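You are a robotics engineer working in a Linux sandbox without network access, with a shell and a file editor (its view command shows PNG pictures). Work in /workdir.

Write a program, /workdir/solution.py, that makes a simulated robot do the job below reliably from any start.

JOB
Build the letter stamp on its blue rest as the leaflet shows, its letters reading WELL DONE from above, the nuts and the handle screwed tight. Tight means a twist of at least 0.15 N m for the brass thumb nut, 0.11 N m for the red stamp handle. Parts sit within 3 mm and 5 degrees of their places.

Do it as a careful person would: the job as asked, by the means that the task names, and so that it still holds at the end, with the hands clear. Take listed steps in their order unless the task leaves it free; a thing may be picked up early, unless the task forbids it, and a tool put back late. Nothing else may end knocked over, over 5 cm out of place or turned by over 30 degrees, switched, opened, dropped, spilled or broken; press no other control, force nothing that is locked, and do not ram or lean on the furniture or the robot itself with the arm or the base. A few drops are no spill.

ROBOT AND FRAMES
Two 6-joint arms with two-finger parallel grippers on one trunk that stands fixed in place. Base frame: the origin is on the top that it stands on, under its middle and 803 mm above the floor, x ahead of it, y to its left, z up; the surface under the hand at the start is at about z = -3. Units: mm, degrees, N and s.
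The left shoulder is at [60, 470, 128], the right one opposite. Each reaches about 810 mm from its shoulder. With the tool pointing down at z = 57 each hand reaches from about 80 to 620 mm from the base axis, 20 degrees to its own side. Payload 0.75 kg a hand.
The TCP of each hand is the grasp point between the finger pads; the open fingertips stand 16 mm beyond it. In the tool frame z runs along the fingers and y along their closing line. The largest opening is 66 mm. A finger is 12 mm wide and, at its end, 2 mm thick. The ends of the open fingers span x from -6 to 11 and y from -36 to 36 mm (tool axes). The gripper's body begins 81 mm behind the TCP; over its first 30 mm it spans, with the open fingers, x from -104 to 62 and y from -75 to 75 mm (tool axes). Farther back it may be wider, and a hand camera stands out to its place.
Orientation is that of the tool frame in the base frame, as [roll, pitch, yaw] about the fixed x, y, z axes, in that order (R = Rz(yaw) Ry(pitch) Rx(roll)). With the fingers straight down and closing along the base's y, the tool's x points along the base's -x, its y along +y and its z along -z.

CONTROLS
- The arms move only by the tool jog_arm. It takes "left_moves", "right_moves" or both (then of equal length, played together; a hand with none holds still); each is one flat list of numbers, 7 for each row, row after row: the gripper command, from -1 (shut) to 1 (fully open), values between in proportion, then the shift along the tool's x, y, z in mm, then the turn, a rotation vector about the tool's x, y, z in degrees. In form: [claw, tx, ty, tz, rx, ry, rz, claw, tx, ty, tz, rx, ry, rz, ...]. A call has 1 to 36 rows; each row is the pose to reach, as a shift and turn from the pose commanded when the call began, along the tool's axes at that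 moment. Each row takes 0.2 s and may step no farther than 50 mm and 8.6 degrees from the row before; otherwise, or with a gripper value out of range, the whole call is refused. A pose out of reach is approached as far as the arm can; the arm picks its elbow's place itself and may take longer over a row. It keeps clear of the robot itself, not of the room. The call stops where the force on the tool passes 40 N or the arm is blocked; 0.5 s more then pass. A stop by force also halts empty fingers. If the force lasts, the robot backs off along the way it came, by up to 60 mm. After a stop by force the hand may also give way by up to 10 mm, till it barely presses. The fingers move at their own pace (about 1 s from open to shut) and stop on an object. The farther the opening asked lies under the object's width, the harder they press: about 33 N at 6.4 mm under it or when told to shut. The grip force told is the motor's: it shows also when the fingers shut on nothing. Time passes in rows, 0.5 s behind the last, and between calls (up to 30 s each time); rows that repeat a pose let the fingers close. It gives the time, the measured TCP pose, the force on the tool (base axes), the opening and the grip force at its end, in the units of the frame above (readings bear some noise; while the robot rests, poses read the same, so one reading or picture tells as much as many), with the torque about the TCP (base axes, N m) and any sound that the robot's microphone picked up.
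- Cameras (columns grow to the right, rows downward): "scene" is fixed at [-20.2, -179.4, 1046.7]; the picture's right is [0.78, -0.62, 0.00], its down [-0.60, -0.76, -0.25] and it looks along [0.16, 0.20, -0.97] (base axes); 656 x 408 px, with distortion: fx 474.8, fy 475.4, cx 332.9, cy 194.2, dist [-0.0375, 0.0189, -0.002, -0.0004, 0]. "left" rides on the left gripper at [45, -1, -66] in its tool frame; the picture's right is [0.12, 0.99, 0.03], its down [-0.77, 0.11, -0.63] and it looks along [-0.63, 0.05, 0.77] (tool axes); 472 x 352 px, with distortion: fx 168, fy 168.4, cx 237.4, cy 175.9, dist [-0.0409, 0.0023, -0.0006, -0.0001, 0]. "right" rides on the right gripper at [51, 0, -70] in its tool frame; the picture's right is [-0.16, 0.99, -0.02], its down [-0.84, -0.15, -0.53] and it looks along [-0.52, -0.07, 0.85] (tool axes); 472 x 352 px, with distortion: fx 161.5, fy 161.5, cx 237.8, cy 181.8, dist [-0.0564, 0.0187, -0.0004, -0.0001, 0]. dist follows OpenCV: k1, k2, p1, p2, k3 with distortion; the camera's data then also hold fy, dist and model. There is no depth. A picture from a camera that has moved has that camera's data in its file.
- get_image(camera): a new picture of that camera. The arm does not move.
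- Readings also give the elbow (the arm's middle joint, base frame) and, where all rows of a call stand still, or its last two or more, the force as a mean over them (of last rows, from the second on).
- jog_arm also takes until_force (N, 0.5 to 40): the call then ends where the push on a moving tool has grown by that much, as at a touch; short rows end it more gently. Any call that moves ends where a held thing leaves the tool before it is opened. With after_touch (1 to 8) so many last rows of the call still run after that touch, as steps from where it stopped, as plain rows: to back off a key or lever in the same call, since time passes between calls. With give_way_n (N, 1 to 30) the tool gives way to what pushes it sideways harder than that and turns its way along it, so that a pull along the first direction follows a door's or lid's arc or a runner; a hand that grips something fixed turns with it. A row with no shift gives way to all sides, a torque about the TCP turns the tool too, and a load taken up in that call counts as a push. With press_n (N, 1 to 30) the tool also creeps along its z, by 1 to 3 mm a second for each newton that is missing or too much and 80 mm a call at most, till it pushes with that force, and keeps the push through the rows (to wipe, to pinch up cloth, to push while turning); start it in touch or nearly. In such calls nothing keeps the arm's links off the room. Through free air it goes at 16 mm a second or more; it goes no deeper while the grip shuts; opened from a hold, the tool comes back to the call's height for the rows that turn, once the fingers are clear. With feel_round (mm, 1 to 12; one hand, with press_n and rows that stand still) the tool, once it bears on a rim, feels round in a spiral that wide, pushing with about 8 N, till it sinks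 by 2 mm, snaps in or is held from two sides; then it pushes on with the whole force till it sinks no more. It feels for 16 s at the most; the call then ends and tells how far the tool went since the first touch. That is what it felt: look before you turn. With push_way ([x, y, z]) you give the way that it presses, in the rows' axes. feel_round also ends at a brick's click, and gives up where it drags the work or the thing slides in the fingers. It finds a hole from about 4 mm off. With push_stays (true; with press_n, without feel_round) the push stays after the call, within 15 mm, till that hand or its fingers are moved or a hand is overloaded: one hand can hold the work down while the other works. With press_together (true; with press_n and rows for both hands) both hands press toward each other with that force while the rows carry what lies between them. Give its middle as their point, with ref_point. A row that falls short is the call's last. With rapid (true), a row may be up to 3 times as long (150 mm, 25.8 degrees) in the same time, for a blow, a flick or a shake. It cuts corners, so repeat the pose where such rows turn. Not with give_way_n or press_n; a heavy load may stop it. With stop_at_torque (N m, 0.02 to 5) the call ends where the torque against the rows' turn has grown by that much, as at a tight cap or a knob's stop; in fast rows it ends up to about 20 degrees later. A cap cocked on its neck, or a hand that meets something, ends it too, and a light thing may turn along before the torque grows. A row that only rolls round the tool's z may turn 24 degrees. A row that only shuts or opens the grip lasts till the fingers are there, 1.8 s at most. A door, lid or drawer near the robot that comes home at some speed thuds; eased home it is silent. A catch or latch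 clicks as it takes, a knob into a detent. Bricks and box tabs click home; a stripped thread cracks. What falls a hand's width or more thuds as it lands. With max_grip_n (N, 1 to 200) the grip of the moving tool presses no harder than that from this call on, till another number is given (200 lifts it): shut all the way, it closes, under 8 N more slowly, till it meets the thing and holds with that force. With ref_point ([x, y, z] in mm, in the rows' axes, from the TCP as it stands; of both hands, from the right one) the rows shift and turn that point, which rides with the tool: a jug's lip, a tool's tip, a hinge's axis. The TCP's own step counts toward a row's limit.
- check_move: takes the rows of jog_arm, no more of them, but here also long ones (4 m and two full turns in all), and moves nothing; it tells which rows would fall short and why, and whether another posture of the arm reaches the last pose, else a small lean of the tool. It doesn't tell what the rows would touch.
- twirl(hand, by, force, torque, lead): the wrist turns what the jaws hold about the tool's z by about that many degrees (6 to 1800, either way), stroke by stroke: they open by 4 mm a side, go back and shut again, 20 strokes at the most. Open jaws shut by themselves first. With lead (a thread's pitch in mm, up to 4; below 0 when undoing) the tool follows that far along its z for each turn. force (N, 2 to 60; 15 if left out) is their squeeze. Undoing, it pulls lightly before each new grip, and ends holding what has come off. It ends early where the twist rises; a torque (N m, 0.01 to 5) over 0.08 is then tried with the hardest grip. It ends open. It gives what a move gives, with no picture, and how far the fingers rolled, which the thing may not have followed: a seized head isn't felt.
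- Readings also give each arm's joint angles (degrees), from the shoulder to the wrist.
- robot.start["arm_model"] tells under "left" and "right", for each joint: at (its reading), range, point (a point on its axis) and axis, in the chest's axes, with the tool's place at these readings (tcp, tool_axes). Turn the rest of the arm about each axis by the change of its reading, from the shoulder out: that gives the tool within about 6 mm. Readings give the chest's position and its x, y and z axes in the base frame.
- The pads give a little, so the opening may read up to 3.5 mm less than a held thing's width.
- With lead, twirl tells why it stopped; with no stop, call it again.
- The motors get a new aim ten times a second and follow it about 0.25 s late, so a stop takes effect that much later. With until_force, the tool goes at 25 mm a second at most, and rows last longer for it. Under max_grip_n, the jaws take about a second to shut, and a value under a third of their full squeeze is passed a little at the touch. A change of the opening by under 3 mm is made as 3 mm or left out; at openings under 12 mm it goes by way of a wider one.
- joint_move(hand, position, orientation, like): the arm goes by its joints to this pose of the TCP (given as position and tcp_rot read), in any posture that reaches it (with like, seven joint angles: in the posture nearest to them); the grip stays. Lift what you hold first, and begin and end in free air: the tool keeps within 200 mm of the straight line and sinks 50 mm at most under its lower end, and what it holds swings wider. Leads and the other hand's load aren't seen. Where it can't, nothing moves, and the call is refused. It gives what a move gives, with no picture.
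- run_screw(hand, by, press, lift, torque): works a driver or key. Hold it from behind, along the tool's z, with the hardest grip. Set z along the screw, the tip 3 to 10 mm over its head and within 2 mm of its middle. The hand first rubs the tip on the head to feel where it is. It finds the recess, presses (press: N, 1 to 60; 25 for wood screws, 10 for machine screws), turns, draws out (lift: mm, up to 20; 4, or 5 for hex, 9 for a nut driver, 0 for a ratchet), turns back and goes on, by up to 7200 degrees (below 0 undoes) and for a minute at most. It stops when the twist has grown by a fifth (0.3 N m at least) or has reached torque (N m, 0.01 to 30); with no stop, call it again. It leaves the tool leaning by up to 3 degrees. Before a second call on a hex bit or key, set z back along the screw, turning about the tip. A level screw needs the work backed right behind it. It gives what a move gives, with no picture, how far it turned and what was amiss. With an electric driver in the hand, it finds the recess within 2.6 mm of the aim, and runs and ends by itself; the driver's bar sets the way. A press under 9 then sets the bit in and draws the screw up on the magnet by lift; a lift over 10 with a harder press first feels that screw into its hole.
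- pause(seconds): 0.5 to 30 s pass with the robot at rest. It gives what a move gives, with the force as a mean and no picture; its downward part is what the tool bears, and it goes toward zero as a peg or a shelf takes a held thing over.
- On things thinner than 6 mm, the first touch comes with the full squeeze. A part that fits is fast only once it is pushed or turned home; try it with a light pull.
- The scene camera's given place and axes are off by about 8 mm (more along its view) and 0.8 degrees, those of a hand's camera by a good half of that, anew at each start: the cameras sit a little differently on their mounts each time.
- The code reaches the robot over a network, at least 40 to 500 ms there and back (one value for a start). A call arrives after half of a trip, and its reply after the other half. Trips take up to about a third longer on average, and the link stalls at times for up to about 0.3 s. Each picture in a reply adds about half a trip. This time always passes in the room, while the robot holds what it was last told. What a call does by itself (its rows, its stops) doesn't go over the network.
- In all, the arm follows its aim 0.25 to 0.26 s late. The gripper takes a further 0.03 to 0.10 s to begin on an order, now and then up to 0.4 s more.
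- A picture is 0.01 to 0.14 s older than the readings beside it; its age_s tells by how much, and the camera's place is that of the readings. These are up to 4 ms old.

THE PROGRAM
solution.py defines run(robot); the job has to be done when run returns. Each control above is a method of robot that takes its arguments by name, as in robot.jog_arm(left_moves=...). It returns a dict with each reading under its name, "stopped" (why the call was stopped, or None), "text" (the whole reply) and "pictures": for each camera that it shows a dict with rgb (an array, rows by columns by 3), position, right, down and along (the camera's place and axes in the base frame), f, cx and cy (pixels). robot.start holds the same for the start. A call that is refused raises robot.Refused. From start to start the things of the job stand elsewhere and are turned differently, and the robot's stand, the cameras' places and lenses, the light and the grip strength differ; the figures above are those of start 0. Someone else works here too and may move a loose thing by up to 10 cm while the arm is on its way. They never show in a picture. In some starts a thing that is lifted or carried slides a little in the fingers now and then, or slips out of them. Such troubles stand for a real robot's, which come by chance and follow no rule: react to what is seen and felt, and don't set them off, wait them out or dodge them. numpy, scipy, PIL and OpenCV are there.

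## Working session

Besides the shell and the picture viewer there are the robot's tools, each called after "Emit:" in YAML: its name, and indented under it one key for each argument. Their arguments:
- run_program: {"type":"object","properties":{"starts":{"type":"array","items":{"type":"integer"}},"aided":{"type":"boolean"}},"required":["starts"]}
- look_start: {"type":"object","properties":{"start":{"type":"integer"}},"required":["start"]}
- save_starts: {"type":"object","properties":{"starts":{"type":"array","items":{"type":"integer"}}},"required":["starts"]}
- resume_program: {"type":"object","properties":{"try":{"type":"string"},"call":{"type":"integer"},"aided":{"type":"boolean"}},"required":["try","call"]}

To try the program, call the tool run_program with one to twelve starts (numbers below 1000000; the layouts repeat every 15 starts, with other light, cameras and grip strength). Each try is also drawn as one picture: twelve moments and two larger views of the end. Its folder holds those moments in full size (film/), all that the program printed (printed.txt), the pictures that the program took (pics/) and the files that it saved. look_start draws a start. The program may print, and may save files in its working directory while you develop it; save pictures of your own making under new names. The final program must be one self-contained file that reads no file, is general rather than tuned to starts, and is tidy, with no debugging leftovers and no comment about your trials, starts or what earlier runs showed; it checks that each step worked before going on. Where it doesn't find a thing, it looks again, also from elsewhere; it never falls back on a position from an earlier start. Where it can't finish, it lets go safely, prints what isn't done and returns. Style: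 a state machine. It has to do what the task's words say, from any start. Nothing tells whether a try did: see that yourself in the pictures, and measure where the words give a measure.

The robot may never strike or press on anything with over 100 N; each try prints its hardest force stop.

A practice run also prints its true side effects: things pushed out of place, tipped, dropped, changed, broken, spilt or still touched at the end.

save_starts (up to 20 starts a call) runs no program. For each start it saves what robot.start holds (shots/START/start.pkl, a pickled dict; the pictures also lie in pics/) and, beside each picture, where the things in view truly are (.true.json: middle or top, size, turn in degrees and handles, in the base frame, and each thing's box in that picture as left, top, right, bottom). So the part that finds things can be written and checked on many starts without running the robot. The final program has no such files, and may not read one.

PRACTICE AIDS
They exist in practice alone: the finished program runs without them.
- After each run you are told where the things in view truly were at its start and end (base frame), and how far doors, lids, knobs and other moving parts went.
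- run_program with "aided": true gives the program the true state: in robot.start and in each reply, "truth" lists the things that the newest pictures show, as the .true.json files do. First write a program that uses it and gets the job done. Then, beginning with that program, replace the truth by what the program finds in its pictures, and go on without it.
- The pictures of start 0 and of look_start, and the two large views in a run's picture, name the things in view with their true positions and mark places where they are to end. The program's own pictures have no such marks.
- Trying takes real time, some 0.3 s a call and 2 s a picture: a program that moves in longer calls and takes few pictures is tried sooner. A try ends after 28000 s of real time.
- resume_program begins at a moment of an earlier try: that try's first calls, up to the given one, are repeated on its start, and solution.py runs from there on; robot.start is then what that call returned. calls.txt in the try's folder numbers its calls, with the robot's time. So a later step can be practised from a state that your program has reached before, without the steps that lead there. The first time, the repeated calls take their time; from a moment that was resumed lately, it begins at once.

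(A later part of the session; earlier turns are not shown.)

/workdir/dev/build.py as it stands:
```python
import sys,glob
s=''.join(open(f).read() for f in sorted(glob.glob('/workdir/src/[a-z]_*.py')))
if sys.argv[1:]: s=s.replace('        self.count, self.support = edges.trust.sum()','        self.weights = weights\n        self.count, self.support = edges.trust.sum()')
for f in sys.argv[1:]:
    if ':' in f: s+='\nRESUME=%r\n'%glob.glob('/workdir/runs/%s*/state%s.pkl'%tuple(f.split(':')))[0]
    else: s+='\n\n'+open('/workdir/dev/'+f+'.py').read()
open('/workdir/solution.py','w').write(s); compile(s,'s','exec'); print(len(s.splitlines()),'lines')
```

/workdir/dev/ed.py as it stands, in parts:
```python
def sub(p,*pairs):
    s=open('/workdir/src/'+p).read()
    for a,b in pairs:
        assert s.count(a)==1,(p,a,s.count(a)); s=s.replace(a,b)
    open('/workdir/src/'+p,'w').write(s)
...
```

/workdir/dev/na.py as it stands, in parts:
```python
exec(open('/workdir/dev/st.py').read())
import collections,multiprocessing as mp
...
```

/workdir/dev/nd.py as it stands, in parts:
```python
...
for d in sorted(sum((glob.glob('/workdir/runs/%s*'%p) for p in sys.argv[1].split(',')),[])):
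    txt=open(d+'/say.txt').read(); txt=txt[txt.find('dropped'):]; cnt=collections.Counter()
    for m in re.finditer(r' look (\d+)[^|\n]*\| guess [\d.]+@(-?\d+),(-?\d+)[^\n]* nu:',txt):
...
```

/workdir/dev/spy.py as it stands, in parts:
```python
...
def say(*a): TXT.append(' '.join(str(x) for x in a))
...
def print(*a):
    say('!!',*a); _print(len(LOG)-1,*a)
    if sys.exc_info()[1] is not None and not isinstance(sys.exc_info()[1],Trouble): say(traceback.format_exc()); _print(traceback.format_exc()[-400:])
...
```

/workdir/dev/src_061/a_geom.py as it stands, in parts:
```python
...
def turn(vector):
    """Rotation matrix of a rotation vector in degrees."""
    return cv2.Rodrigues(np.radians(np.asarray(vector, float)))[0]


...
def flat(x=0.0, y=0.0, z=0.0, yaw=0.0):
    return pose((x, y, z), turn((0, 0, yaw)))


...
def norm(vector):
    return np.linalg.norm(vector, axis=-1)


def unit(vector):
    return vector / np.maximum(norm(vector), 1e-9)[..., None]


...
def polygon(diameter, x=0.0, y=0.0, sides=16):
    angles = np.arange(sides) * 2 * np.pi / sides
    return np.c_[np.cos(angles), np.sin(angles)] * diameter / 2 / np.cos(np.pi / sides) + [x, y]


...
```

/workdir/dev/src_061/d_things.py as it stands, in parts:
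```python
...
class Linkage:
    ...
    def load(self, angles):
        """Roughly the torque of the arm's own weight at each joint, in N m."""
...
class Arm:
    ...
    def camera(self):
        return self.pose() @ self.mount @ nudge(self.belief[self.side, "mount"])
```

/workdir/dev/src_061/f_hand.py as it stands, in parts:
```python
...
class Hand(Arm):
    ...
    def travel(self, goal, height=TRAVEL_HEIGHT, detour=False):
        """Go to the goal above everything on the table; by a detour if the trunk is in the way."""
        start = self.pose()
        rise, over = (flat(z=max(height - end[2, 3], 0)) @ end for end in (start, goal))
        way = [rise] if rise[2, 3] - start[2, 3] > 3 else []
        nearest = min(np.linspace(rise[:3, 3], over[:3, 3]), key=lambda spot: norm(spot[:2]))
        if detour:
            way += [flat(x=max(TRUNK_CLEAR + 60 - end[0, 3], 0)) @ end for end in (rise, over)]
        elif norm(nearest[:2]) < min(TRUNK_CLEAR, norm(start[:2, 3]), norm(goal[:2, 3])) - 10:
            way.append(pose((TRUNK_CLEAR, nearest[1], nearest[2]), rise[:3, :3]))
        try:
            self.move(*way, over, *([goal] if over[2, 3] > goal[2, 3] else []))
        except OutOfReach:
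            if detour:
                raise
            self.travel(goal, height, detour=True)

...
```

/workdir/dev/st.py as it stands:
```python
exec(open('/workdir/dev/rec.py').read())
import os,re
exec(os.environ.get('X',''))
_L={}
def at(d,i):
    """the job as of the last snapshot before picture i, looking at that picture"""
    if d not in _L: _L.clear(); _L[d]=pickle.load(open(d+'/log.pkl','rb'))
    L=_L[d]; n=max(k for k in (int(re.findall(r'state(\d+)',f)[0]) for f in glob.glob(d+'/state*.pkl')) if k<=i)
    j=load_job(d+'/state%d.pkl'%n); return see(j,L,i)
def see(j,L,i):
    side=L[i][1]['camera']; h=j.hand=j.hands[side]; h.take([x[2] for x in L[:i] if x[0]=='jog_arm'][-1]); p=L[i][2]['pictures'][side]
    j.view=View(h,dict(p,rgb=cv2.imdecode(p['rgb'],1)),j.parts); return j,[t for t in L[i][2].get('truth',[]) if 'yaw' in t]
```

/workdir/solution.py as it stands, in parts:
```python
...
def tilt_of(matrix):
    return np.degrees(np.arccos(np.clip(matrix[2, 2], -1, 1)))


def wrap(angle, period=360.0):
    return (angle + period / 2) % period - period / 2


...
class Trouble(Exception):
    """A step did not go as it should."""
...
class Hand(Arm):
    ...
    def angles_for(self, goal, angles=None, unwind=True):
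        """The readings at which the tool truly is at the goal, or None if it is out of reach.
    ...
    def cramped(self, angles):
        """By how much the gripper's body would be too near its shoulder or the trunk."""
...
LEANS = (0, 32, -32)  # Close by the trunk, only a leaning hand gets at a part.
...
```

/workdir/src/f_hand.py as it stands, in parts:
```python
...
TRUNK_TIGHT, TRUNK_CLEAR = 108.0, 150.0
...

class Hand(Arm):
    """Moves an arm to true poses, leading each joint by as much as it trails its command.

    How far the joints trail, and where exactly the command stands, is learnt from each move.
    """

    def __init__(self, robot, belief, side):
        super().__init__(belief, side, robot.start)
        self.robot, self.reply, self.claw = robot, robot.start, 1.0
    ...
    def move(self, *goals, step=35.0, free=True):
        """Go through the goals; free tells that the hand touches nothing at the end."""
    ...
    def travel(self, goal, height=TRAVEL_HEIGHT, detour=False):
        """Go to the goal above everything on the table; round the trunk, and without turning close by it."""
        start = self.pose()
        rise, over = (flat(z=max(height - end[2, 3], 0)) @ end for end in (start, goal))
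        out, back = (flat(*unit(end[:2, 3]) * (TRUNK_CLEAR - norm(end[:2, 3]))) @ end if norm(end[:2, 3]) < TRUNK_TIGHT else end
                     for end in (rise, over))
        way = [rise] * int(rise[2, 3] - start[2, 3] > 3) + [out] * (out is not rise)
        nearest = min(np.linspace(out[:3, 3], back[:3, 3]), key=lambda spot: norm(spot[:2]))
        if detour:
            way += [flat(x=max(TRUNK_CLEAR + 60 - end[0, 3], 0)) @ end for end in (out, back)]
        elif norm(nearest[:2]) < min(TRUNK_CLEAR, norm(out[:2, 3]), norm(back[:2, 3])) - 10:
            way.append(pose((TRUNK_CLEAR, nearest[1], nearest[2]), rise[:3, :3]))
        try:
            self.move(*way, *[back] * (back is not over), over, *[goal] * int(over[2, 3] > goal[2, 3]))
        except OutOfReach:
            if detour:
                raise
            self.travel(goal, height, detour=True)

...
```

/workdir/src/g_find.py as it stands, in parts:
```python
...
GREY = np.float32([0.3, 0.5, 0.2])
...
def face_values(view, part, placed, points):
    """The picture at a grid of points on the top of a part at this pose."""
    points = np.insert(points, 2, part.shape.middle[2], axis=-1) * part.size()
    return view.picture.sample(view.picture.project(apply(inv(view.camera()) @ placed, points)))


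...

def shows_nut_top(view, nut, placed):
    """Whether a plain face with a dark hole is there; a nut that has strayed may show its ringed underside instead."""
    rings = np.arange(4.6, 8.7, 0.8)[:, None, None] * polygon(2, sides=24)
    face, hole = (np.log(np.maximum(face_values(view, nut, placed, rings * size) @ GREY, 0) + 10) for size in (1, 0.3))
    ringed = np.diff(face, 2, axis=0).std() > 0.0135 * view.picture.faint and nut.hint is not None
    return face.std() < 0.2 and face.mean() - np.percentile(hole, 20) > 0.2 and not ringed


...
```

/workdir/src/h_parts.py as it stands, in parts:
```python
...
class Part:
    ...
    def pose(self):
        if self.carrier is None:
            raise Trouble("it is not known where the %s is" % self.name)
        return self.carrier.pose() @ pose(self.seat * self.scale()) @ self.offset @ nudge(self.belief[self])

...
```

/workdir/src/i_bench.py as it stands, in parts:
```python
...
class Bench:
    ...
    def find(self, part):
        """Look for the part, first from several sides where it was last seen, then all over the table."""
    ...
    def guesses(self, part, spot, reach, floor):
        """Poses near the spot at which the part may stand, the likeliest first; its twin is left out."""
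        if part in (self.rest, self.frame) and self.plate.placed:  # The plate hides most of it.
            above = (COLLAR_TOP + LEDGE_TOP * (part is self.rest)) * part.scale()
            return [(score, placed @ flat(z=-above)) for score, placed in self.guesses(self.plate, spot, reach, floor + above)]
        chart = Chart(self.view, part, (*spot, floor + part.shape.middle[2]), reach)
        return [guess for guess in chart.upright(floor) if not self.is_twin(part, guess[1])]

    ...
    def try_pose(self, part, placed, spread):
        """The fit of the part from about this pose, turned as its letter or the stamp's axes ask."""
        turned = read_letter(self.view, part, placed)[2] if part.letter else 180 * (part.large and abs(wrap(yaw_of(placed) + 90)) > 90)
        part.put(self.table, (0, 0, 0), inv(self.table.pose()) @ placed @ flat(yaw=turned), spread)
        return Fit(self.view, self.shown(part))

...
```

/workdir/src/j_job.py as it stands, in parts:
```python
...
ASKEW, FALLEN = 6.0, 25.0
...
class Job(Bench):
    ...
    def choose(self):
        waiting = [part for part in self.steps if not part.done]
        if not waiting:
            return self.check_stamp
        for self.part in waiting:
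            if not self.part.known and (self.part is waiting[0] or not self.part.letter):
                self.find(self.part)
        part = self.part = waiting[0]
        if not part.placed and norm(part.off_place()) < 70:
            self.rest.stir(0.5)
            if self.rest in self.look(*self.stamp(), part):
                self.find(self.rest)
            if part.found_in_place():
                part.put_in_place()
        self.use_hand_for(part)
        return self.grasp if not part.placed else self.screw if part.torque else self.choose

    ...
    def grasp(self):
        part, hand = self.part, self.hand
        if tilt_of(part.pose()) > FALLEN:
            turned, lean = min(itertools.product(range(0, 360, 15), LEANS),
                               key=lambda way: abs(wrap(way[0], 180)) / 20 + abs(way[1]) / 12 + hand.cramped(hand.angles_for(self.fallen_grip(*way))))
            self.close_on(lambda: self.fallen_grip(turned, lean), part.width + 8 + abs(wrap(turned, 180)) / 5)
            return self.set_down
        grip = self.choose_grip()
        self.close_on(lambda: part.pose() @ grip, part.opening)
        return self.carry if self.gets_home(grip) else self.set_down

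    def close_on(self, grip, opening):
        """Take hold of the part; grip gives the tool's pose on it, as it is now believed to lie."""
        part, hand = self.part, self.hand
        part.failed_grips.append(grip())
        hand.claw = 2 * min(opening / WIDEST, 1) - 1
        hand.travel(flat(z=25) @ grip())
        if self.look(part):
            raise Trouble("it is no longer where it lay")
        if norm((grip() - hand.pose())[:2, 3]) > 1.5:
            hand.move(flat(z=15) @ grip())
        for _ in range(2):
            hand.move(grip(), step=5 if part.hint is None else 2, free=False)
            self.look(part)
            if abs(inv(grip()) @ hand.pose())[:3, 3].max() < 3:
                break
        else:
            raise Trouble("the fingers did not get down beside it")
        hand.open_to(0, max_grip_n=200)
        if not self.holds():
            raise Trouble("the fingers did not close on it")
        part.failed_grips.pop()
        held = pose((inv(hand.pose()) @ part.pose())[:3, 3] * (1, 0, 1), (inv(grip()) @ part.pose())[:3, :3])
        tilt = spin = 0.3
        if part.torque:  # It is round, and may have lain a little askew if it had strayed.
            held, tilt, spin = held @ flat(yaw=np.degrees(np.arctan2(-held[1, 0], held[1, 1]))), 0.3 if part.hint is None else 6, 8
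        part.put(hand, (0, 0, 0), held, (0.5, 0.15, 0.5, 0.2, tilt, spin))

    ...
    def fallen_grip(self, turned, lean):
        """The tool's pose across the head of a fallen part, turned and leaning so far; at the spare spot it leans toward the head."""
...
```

Emit:
run_program:
  starts: [119,104,116,94]
  aided: true

```text
start 119: the program ran to its end; ended at 1166 s after 403 calls; force stops 0; side effects: none; picture: runs/069_start119/film.png
truly, at the start (base frame, mm): blue stamp rest middle [102.0, -15.0, 6.0], turned -90.0 degrees; white letter frame middle [77.0, -281.0, 31.0], turned 71.0 degrees; red letter block middle [122.0, 167.0, 16.0], turned -4.0 degrees; yellow letter block middle [72.0, 133.0, 16.0], turned -1.0 degrees; green letter block middle [84.0, 283.0, 16.0], turned -3.0 degrees; green letter block middle [131.0, 280.0, 16.0], turned -1.0 degrees; blue letter block middle [120.0, 129.0, 16.0], turned -95.0 degrees; orange letter block middle [78.0, 208.0, 16.0], turned 88.0 degrees; purple letter block middle [125.0, 204.0, 16.0], turned 86.0 degrees; yellow letter block middle [129.0, 242.0, 16.0], turned -2.0 degrees; brown back plate middle [166.0, -296.0, 20.0], turned 84.0 degrees; brass thumb nut middle [45.0, -195.0, 9.0], turned -94.0 degrees; brass thumb nut middle [5.0, -301.0, 9.0], turned 129.0 degrees; red stamp handle middle [25.0, -248.0, 23.0], turned -78.0 degrees; letter stamp leaflet middle [476.0, -9.0, 120.0], turned -83.0 degrees; blank white sheet middle [290.0, 305.0, -5.0], its own corners [[209.0, 405.0, -2.0], [224.0, 195.0, -1.0], [371.0, 206.0, -5.0], [356.0, 415.0, -5.0]], 100% lying open
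truly, at the end (base frame, mm): 
truly, parts that move: red ink pad lid turns from 0 (shut) to 178 (open) degrees: -0 at the start, -0 to -0 on the way, -0 at the end
84 held tilt 0 ([5.0, -298.0, 97.0], 0)
87 nut: dropped
96 found nut (21 -97 -3) tilt 179 true None
102 set down
117 found nut (233 -117 4) tilt 177 true ([237.0, -115.0, 1.0], 180)
123 set down
139 found nut (128 -233 5) tilt 88 true ([45.0, -194.0, 9.0], 0)
141 nut: it is no longer where it lay
152 found nut (231 -124 2) tilt 91 true ([235.0, -122.0, 6.0], 90)
158 set down
171 found nut (231 -127 3) tilt 0 true ([236.0, -125.0, 1.0], 0)
179 held tilt 0 ([236.0, -128.0, 96.0], 0)
182 nut: dropped
198 found nut (-7 -100 0) tilt 176 true None
205 set down
220 found nut (229 -115 5) tilt 178 true ([235.0, -114.0, 1.0], 180)
226 set down
247 found nut (230 -125 0) tilt 93 true ([232.0, -123.0, 6.0], 90)
252 set down
254 nut: stopped in row 25 (right hand): the held thing left the tool; the commanded pose is now the measured one
264 found nut (230 -128 2) tilt 0 true ([235.0, -126.0, 1.0], 0)
273 held tilt 1 ([238.0, -127.0, 96.0], 0)
276 nut: dropped
291 held tilt 1 None
295 letter W: dropped
305 found letter W (38 63 0) tilt 83 true None
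308 letter W: the left hand fell short
322 found letter W (40 64 3) tilt 89 true None
326 letter W: the left hand fell short
336 found letter W (41 63 6) tilt 95 true None
340 letter W: the left hand fell short
351 found letter W (39 63 4) tilt 95 true None
354 letter W: the left hand fell short
368 found letter W (40 63 5) tilt 90 true None
372 letter W: the left hand fell short
382 found letter W (40 63 5) tilt 90 true None
386 letter W: the left hand fell short
397 found letter W (39 63 4) tilt 94 true None
400 letter W: the left hand fell short
403 Not done: frame, letter W, letter E, letter L, letter L, letter D, letter O, letter N, letter E, plate, nut, nut, handle.
calls 404 pics 139 (1116 93) real 1341 cpu 129

start 104: the program ran to its end; ended at 1389 s after 454 calls; force stops 0; side effects: none; picture: runs/069_start104/film.png
truly, at the start (base frame, mm): blue stamp rest middle [102.0, -15.0, 6.0], turned -90.0 degrees; white letter frame middle [77.0, -281.0, 31.0], turned 71.0 degrees; red letter block middle [122.0, 167.0, 16.0], turned -4.0 degrees; yellow letter block middle [72.0, 133.0, 16.0], turned -1.0 degrees; green letter block middle [84.0, 283.0, 16.0], turned -3.0 degrees; green letter block middle [131.0, 280.0, 16.0], turned -1.0 degrees; blue letter block middle [120.0, 129.0, 16.0], turned -95.0 degrees; orange letter block middle [78.0, 208.0, 16.0], turned 88.0 degrees; purple letter block middle [125.0, 204.0, 16.0], turned 86.0 degrees; yellow letter block middle [129.0, 242.0, 16.0], turned -2.0 degrees; brown back plate middle [166.0, -296.0, 20.0], turned 84.0 degrees; brass thumb nut middle [45.0, -195.0, 9.0], turned -94.0 degrees; brass thumb nut middle [5.0, -301.0, 9.0], turned 129.0 degrees; red stamp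 handle middle [25.0, -248.0, 23.0], turned -78.0 degrees; letter stamp leaflet middle [476.0, -9.0, 120.0], turned -83.0 degrees; blank white sheet middle [290.0, 305.0, -5.0], its own corners [[209.0, 405.0, -2.0], [224.0, 195.0, -1.0], [371.0, 206.0, -5.0], [356.0, 415.0, -5.0]], 100% lying open
truly, at the end (base frame, mm): blue stamp rest middle [140.0, -24.0, 6.0], turned -90.0 degrees; white letter frame middle [77.0, -281.0, 31.0], turned 71.0 degrees; red letter block middle [40.0, 46.0, 4.0], turned 112.0 degrees; yellow letter block middle [72.0, 133.0, 16.0], turned -1.0 degrees; green letter block middle [84.0, 284.0, 16.0], turned -3.0 degrees; green letter block middle [131.0, 280.0, 16.0], turned -1.0 degrees; blue letter block middle [120.0, 129.0, 16.0], turned -95.0 degrees; orange letter block middle [78.0, 208.0, 16.0], turned 88.0 degrees; purple letter block middle [125.0, 205.0, 16.0], turned 86.0 degrees; yellow letter block middle [129.0, 242.0, 16.0], turned -2.0 degrees; brown back plate middle [166.0, -296.0, 20.0], turned 84.0 degrees; brass thumb nut middle [45.0, -195.0, 9.0], turned -94.0 degrees; red stamp handle middle [25.0, -248.0, 23.0], turned -78.0 degrees; blank white sheet middle [290.0, 305.0, -5.0], its own corners [[209.0, 405.0, -2.0], [224.0, 195.0, -1.0], [371.0, 206.0, -5.0], [356.0, 415.0, -5.0]], 100% lying open; stamped sheet middle [320.0, -368.0, -5.0], its own corners [[222.0, -262.0, -2.0], [218.0, -474.0, -5.0], [422.0, -476.0, -1.0], [422.0, -261.0, -5.0]], 100% lying open; red ink pad lid middle [459.0, 350.0, 8.0], turned to -0.0 degrees (shut 0.0, open 178.0)
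truly, parts that move: red ink pad lid turns from 0 (shut) to 178 (open) degrees: -0 at the start, -0 to -0 on the way, -0 at the end
97 held tilt 0 ([6.0, -302.0, 92.0], 0)
100 nut: dropped
109 found nut (61 -72 -0) tilt 178 true None
114 set down
126 found nut (238 -119 1) tilt 177 true ([240.0, -117.0, 1.0], 180)
132 set down
150 found nut (241 -125 9) tilt 89 true ([240.0, -122.0, 6.0], 90)
155 set down
167 found nut (236 -127 1) tilt 0 true ([240.0, -125.0, 1.0], 0)
175 held tilt 1 ([239.0, -126.0, 90.0], 0)
178 nut: dropped
187 found nut (68 -88 2) tilt 177 true ([72.0, -85.0, 1.0], 180)
192 set down
204 found nut (236 -116 -2) tilt 0 true None
212 held tilt 0 ([240.0, -114.0, 96.0], 180)
215 nut: dropped
230 held tilt 0 ([121.0, 169.0, 90.0], 0)
234 letter W: dropped
244 found letter W (70 50 1) tilt 87 true ([81.0, 54.0, 4.0], 90)
251 set down
265 found letter W (233 130 9) tilt 100 true ([237.0, 126.0, 4.0], 90)
271 set down
284 found letter W (235 128 2) tilt 0 true ([239.0, 131.0, 7.0], 0)
293 held tilt 1 ([238.0, 132.0, 88.0], 0)
297 letter W: dropped
307 found letter W (64 73 2) tilt 87 true ([75.0, 76.0, 4.0], 90)
314 set down
327 found letter W (236 128 2) tilt 89 true ([241.0, 125.0, 4.0], 90)
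333 set down
346 found letter W (234 126 1) tilt 0 true ([239.0, 129.0, 7.0], 0)
355 held tilt 1 ([238.0, 127.0, 89.0], 0)
359 letter W: dropped
372 found letter W (33 49 7) tilt 83 true ([40.0, 46.0, 4.0], 90)
380 letter W: the left hand fell short
388 letter W: the left hand fell short
398 found letter W (33 50 7) tilt 86 true ([40.0, 46.0, 4.0], 90)
407 letter W: the left hand fell short
428 found letter W (33 49 8) tilt 77 true ([40.0, 46.0, 4.0], 90)
436 letter W: the left hand fell short
452 found letter W (33 49 8) tilt 78 true ([40.0, 46.0, 4.0], 90)
454 Not done: frame, letter W, letter E, letter L, letter L, letter D, letter O, letter N, letter E, plate, nut, nut, handle.
calls 455 pics 143 (1320 97) real 1554 cpu 132

start 116: the program ran to its end; ended at 1294 s after 428 calls; force stops 0; side effects: the hand isn't clear of word letter; picture: runs/069_start116/film.png
truly, at the start (base frame, mm): blue stamp rest middle [161.0, -4.0, 5.0], turned -84.0 degrees; white letter frame middle [85.0, -243.0, 30.0], turned 79.0 degrees; red letter block middle [80.0, 196.0, 15.0], turned -105.0 degrees; yellow letter block middle [92.0, 270.0, 15.0], turned -15.0 degrees; green letter block middle [27.0, 166.0, 15.0], turned 74.0 degrees; green letter block middle [52.0, 315.0, 15.0], turned -7.0 degrees; blue letter block middle [99.0, 307.0, 15.0], turned -106.0 degrees; orange letter block middle [40.0, 241.0, 15.0], turned -5.0 degrees; purple letter block middle [73.0, 159.0, 15.0], turned -7.0 degrees; yellow letter block middle [86.0, 233.0, 15.0], turned 80.0 degrees; brown back plate middle [173.0, -262.0, 19.0], turned 83.0 degrees; brass thumb nut middle [37.0, -176.0, 8.0], turned 41.0 degrees; brass thumb nut middle [26.0, -275.0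, 8.0], turned -29.0 degrees; red stamp handle middle [26.0, -232.0, 23.0], turned 6.0 degrees; cream stamp middle [453.0, -513.0, 14.0], turned 99.0 degrees; cream stamp cap middle [453.0, -513.0, 0.0], turned 99.0 degrees
truly, at the end (base frame, mm): blue stamp rest middle [161.0, -4.0, 5.0], turned -84.0 degrees; white letter frame middle [85.0, -243.0, 30.0], turned 79.0 degrees; red letter block middle [14.0, 61.0, 7.0], turned 115.0 degrees; yellow letter block middle [92.0, 270.0, 15.0], turned -15.0 degrees; green letter block middle [52.0, 315.0, 15.0], turned -7.0 degrees; blue letter block middle [99.0, 307.0, 15.0], turned -106.0 degrees; orange letter block middle [40.0, 241.0, 15.0], turned -5.0 degrees; purple letter block middle [73.0, 159.0, 15.0], turned -7.0 degrees; yellow letter block middle [86.0, 233.0, 15.0], turned 80.0 degrees; brown back plate middle [173.0, -262.0, 19.0], turned 83.0 degrees; brass thumb nut middle [31.0, -100.0, 5.0], turned 175.0 degrees; brass thumb nut middle [26.0, -275.0, 8.0], turned -29.0 degrees; red stamp handle middle [26.0, -232.0, 23.0], turned 6.0 degrees; pink letter block middle [33.0, 204.0, 15.0], turned -100.0 degrees; stamped sheet middle [335.0, -320.0, -5.0], its own corners [[237.0, -215.0, -3.0], [234.0, -427.0, -5.0], [438.0, -427.0, -2.0], [436.0, -212.0, -5.0]], 100% lying open; letter board middle [63.0, 237.0, 3.0], turned -100.0 degrees
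truly, parts that move: violet ink pad lid turns from 0 (shut) to 178 (open) degrees: -0 at the start, -0 to -0 on the way, -0 at the end; red ink pad lid turns from 0 (shut) to 178 (open) degrees: -0 at the start, -0 to -0 on the way, -0 at the end
50 held tilt 0 ([36.0, -177.0, 92.0], 0)
53 nut: dropped
62 found nut (30 -84 -3) tilt 161 true None
70 nut: the fingers did not get down beside it
81 found nut (29 -86 1) tilt 176 true ([27.0, -84.0, 1.0], 180)
88 set down
102 found nut (263 -120 6) tilt 168 true ([263.0, -118.0, 1.0], 180)
107 set down
126 found nut (268 -128 8) tilt 90 true ([266.0, -126.0, 5.0], 90)
131 set down
144 found nut (263 -128 5) tilt 0 true ([262.0, -126.0, 1.0], 0)
152 held tilt 0 ([261.0, -128.0, 89.0], 0)
155 nut: dropped
164 found nut (44 -87 2) tilt 155 true ([41.0, -86.0, 1.0], 180)
167 nut: it is no longer where it lay
176 found nut (43 -88 2) tilt 177 true ([41.0, -86.0, 1.0], 180)
182 set down
195 found nut (262 -117 13) tilt 160 true ([264.0, -114.0, 1.0], 180)
197 nut: it is no longer where it lay
206 found nut (264 -118 9) tilt 168 true ([264.0, -114.0, 1.0], 180)
212 set down
231 found nut (263 -126 5) tilt 92 true ([261.0, -124.0, 5.0], 90)
238 set down
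251 found nut (263 -130 5) tilt 0 true ([262.0, -128.0, 1.0], 0)
259 held tilt 1 ([262.0, -128.0, 89.0], 0)
262 nut: dropped
278 held tilt 0 ([81.0, 196.0, 87.0], 0)
282 letter W: dropped
292 found letter W (57 60 1) tilt 91 true ([51.0, 54.0, 3.0], 81)
298 set down
311 found letter W (263 130 4) tilt 87 true ([261.0, 127.0, 3.0], 90)
317 set down
330 found letter W (263 127 1) tilt 0 true ([261.0, 129.0, 7.0], 0)
339 held tilt 0 ([261.0, 129.0, 85.0], 0)
343 letter W: dropped
353 found letter W (17 60 -1) tilt 0 true ([15.0, 62.0, 7.0], 0)
356 letter W: the left hand fell short
366 found letter W (17 61 3) tilt 0 true ([15.0, 62.0, 7.0], 0)
369 letter W: the left hand fell short
378 found letter W (17 61 2) tilt 0 true ([15.0, 62.0, 7.0], 0)
385 letter W: the left hand fell short
397 found letter W (17 60 0) tilt 0 true ([15.0, 62.0, 7.0], 0)
402 letter W: the left hand fell short
411 found letter W (17 61 2) tilt 0 true ([15.0, 62.0, 7.0], 0)
419 letter W: the left hand fell short
422 letter W: the left hand fell short
425 letter W: the left hand fell short
428 letter W: the left hand fell short
428 Not done: frame, letter W, letter E, letter L, letter L, letter D, letter O, letter N, letter E, plate, nut, nut, handle.
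calls 429 pics 143 (1211 130) real 1421 cpu 75

start 94: the program ran to its end; ended at 1287 s after 473 calls; force stops 1, the hardest at 46 N; side effects: none; picture: runs/069_start94/film.png
truly, at the start (base frame, mm): blue stamp rest middle [143.0, 28.0, 1.0], turned -103.0 degrees; white letter frame middle [89.0, -247.0, 26.0], turned 100.0 degrees; red letter block middle [84.0, 323.0, 11.0], turned -93.0 degrees; yellow letter block middle [40.0, 245.0, 11.0], turned 0.0 degrees; green letter block middle [92.0, 171.0, 11.0], turned -179.0 degrees; green letter block middle [86.0, 285.0, 11.0], turned 93.0 degrees; blue letter block middle [88.0, 247.0, 11.0], turned -3.0 degrees; orange letter block middle [37.0, 321.0, 11.0], turned -173.0 degrees; purple letter block middle [90.0, 209.0, 11.0], turned 96.0 degrees; yellow letter block middle [44.0, 169.0, 11.0], turned -85.0 degrees; brown back plate middle [183.0, -229.0, 16.0], turned -88.0 degrees; brass thumb nut middle [12.0, -223.0, 4.0], turned 142.0 degrees; brass thumb nut middle [32.0, -316.0, 4.0], turned -5.0 degrees; red stamp handle middle [34.0, -265.0, 19.0], turned -174.0 degrees; cream stamp middle [389.0, -520.0, 10.0], turned 104.0 degrees; cream stamp cap middle [389.0, -520.0, -4.0], turned 104.0 degrees
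truly, at the end (base frame, mm): 
truly, parts that move: red ink pad lid turns from 0 (shut) to 178 (open) degrees: -0 at the start, -0 to -0 on the way, -0 at the end
54 held tilt 0 ([15.0, -223.0, 93.0], 0)
57 nut: dropped
73 found nut (-2 -90 -2) tilt 179 true None
79 set down
92 found nut (239 -113 -3) tilt 177 true ([243.0, -116.0, -3.0], 180)
98 set down
112 found nut (98 -209 2) tilt 178 true ([32.0, -316.0, 4.0], 0)
115 nut: stopped in row 13 (right hand): the force on the tool passed its limit at 46 N (the readings are from after the stop); the commanded pose is now the measured one
229 found nut (244 -125 11) tilt 86 true ([245.0, -127.0, 1.0], 90)
234 set down
247 found nut (240 -127 -0) tilt 0 true ([243.0, -130.0, -3.0], 0)
255 held tilt 1 ([243.0, -130.0, 92.0], 0)
258 nut: dropped
267 found nut (16 -94 -2) tilt 170 true ([18.0, -95.0, -3.0], 180)
273 set down
286 found nut (241 -120 -3) tilt 178 true ([243.0, -122.0, -3.0], 180)
291 set down
313 found nut (241 -126 5) tilt 88 true ([241.0, -128.0, 1.0], 90)
319 set down
331 found nut (239 -126 -1) tilt 0 true ([241.0, -128.0, -3.0], 0)
339 held tilt 0 ([243.0, -128.0, 91.0], 0)
342 nut: dropped
358 held tilt 0 None
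362 letter W: dropped
372 found letter W (45 60 11) tilt 84 true None
375 letter W: the left hand fell short
387 found letter W (46 61 7) tilt 111 true None
392 letter W: the left hand fell short
402 found letter W (43 61 21) tilt 97 true None
407 letter W: the left hand fell short
420 found letter W (47 60 2) tilt 80 true None
424 letter W: the left hand fell short
434 found letter W (48 57 -4) tilt 75 true None
438 letter W: the left hand fell short
448 found letter W (49 58 -5) tilt 80 true None
453 letter W: the left hand fell short
466 found letter W (48 57 -4) tilt 75 true None
470 letter W: the left hand fell short
473 Not done: frame, letter W, letter E, letter L, letter L, letter D, letter O, letter N, letter E, plate, nut, nut, handle.
calls 474 pics 174 (1221 108) real 1491 cpu 158
```

```bash
cd /workdir && cat > /tmp/e.py <<'E'
exec(open('/workdir/dev/ed.py').read())
s=open('/workdir/src/f_hand.py').read()
old=s[s.index('        """Go to the goal above everything'):s.index('        except OutOfReach:\n            if detour')]
sub('f_hand.py',(old,'''        """Go to the goal above everything on the table; by a detour if the trunk is in the way."""
        up, down = way_up(self.pose(), height), way_up(goal, height)[::-1]
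        rise, over = up[-1], down[0]
        nearest = min(np.linspace(rise[:3, 3], over[:3, 3]), key=lambda spot: norm(spot[:2]))
        if detour:
            up += [flat(x=max(TRUNK_CLEAR + 60 - end[0, 3], 0)) @ end for end in (rise, over)]
        elif norm(nearest[:2]) < min(TRUNK_CLEAR, norm(rise[:2, 3]), norm(over[:2, 3])) - 10:
            up.append(pose((TRUNK_CLEAR, nearest[1], nearest[2]), rise[:3, :3]))
        try:
            self.move(*up[1:], *down)
'''),('''class Hand(Arm):''','''def way_up(tool, height):
    """The tool's poses from this one up to the height, and out from the trunk until it has room to turn."""
    rise, radius = max(height - tool[2, 3], 0), norm(tool[:2, 3])
    if radius > TRUNK_TIGHT:
        return [tool, flat(z=rise) @ tool] if rise > 3 else [tool]
    out = unit(tool[:2, 3]) * (TRUNK_CLEAR - radius)
    return [tool, flat(*out / 3, rise) @ tool, flat(*out, rise) @ tool]


class Hand(Arm):'''))
E
python /tmp/e.py; python dev/build.py
cat > dev/ng.py <<'E'
exec(open('/workdir/dev/st.py').read())
R=[];ims=[]
for d in sorted(sum((glob.glob('/workdir/runs/%s*'%p) for p in sys.argv[1].split(',')),[])):
    txt=open(d+'/say.txt').read(); txt=txt[txt.find('dropped'):]; FI=pickle.load(open(d+'/fits.pkl','rb'))
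    for m in re.finditer(r'FOUND nut \((\S+) (\S+) (\S+)\) \S+ tilt (\d+)\nGRASP nut[^!]*? look (\d+)',txt):
        i=int(m[5]); j,T=at(d,i); p=np.array(m.groups()[:3],float)
        T=[t for t in T if 'thumb nut' in t['name'] and 'centre' in t and norm(t['centre'][:2]-p[:2])<20]
        if not T or T[0]['tilt'] not in (0,180): continue
        part=j.nuts[0]; part.hint=p[:2]; part.carrier=None
        g=j.guesses(part,p[:2],12,j.table.pose()[2,3])[0][1]
        f=j.try_pose(part,g,(1.5,1.5,3,.1,.1,7)); P=j.view.camera()@f.placed
        rings = np.arange(4.6, 8.7, 0.8)[:, None, None] * polygon(2, sides=24)
        face, hole = (np.log(np.maximum(face_values(j.view, part, P, rings * size) @ GREY, 0) + 10) for size in (1, 0.3))
        R.append((T[0]['tilt'],np.diff(face,2,axis=0).std()/j.view.picture.faint,face.std(),face.mean()-np.percentile(hole,20),shows_nut_top(j.view,part,P),d[-3:],i))
for r in sorted(R): print('%d %.4f %.2f %.2f %s %s/%d'%r,end=' | ')
E
OMP_NUM_THREADS=1 python dev/ng.py 067,068,069
```

```text
1999 lines
0 0.0078 0.02 1.01 True 119/173 | 0 0.0093 0.09 1.34 True 119/100 | 0 0.0096 0.04 1.02 True 103/200 | 0 0.0102 0.03 0.93 True t94/249 | 0 0.0106 0.03 0.92 True 116/253 | 0 0.0113 0.04 0.89 True t94/333 | 0 0.0114 0.07 0.86 True 103/122 | 0 0.0116 0.03 1.00 True 116/146 | 0 0.0117 0.21 1.39 False 104/343 | 0 0.0120 0.05 1.20 True 119/266 | 0 0.0124 0.04 1.06 True t94/305 | 0 0.0127 0.06 0.90 True 104/174 | 0 0.0137 0.05 0.90 False 116/138 | 0 0.0139 0.05 0.97 False 104/169 | 0 0.0140 0.07 1.26 False 104/211 | 0 0.0145 0.06 0.91 False 104/323 | 0 0.0248 0.14 -0.04 False 104/132 | 180 0.0217 0.18 1.81 False 104/128 | 180 0.0242 0.18 1.89 False 104/436 | 180 0.0266 0.17 1.67 False 116/197 | 180 0.0274 0.17 2.06 False 119/119 | 180 0.0285 0.15 1.72 False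 116/98 | 180 0.0298 0.20 1.61 False 116/208 | 180 0.0360 0.19 1.68 False 116/104 | 180 0.0394 0.17 1.97 False 119/222 | 180 0.0400 0.17 1.81 False t94/288 | 180 0.0405 0.18 1.80 False t94/432 | 180 0.0445 0.21 2.02 False 103/166 | 180 0.0474 0.15 1.24 False t94/361 | 180 0.0480 0.17 1.88 False t94/94 | 180 0.0496 0.18 1.82 False t94/260 | 180 0.0535 0.20 1.06 False 116/167 | 180 0.0549 0.19 1.10 False 104/189 | 180 0.0558 0.18 1.09 False t94/344 | 180 0.0569 0.18 1.06 False 116/85 | 180 0.0607 0.32 0.37 False 119/108 | 180 0.0743 0.17 0.92 False t94/86 | 180 0.0761 0.23 0.93 False t94/112 | 180 0.0769 0.37 0.29 False 103/148 | 180 0.0773 0.31 1.11 False t94/270 | 180 0.0797 0.23 0.97 False 116/179 | 180 0.0824 0.37 0.50 False t94/331 | 
```

```bash
cd /workdir && cat > /tmp/e.py <<'E'
exec(open('/workdir/dev/ed.py').read())
sub('g_find.py',('def shows_nut_top(view, nut, placed):','def shows_nut_top(view, nut, placed, plain=0.0135):'),('.std() > 0.0135 * view','.std() > plain * view'))
sub('j_job.py',('''            raise Trouble("it is no longer where it lay")
''','''            raise Trouble("it is no longer where it lay")
        strayed_nut = part in self.nuts and part.hint is not None
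        if strayed_nut and tilt_of(part.pose()) < ASKEW and not shows_nut_top(self.view, part, part.pose(), plain=0.018):
            raise Trouble("from close by it seems to lie upside down")
'''),
('''        part, hand = self.part, self.hand
        if tilt_of(part.pose()) > FALLEN:
            turned, lean = min(itertools.product(range(0, 360, 15), LEANS),
                               key=lambda way: abs(wrap(way[0], 180)) / 20 + abs(way[1]) / 12 + hand.cramped(hand.angles_for(self.fallen_grip(*way))))
            self.close_on(lambda: self.fallen_grip(turned, lean), part.width + 8 + abs(wrap(turned, 180)) / 5)
            return self.set_down
''','''        part = self.part
        if tilt_of(part.pose()) > FALLEN:
            return self.grasp_fallen
'''),
('''    def close_on(self, grip, opening):''','''    def grasp_fallen(self):
        """Take a fallen part as squarely as the trunk leaves room for."""
        def cost(way):
            return abs(wrap(way[0], 180)) / 20 + abs(way[1]) / 12 + self.hand.cramped(self.hand.angles_for(self.fallen_grip(*way)))

        turned, lean = min(itertools.product(range(0, 360, 15), LEANS), key=cost)
        self.close_on(lambda: self.fallen_grip(turned, lean), self.part.width + 8 + abs(wrap(turned, 180)) / 5)
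        return self.set_down

    def close_on(self, grip, opening):'''))
E
python /tmp/e.py; python dev/build.py && cp solution.py dev/clean_070.py && cp -r src dev/src_070; python -m pyflakes solution.py 2>&1 | head; grep -n "stands_alone" solution.py
```

```text
2008 lines
python3.13: No module named pyflakes
```

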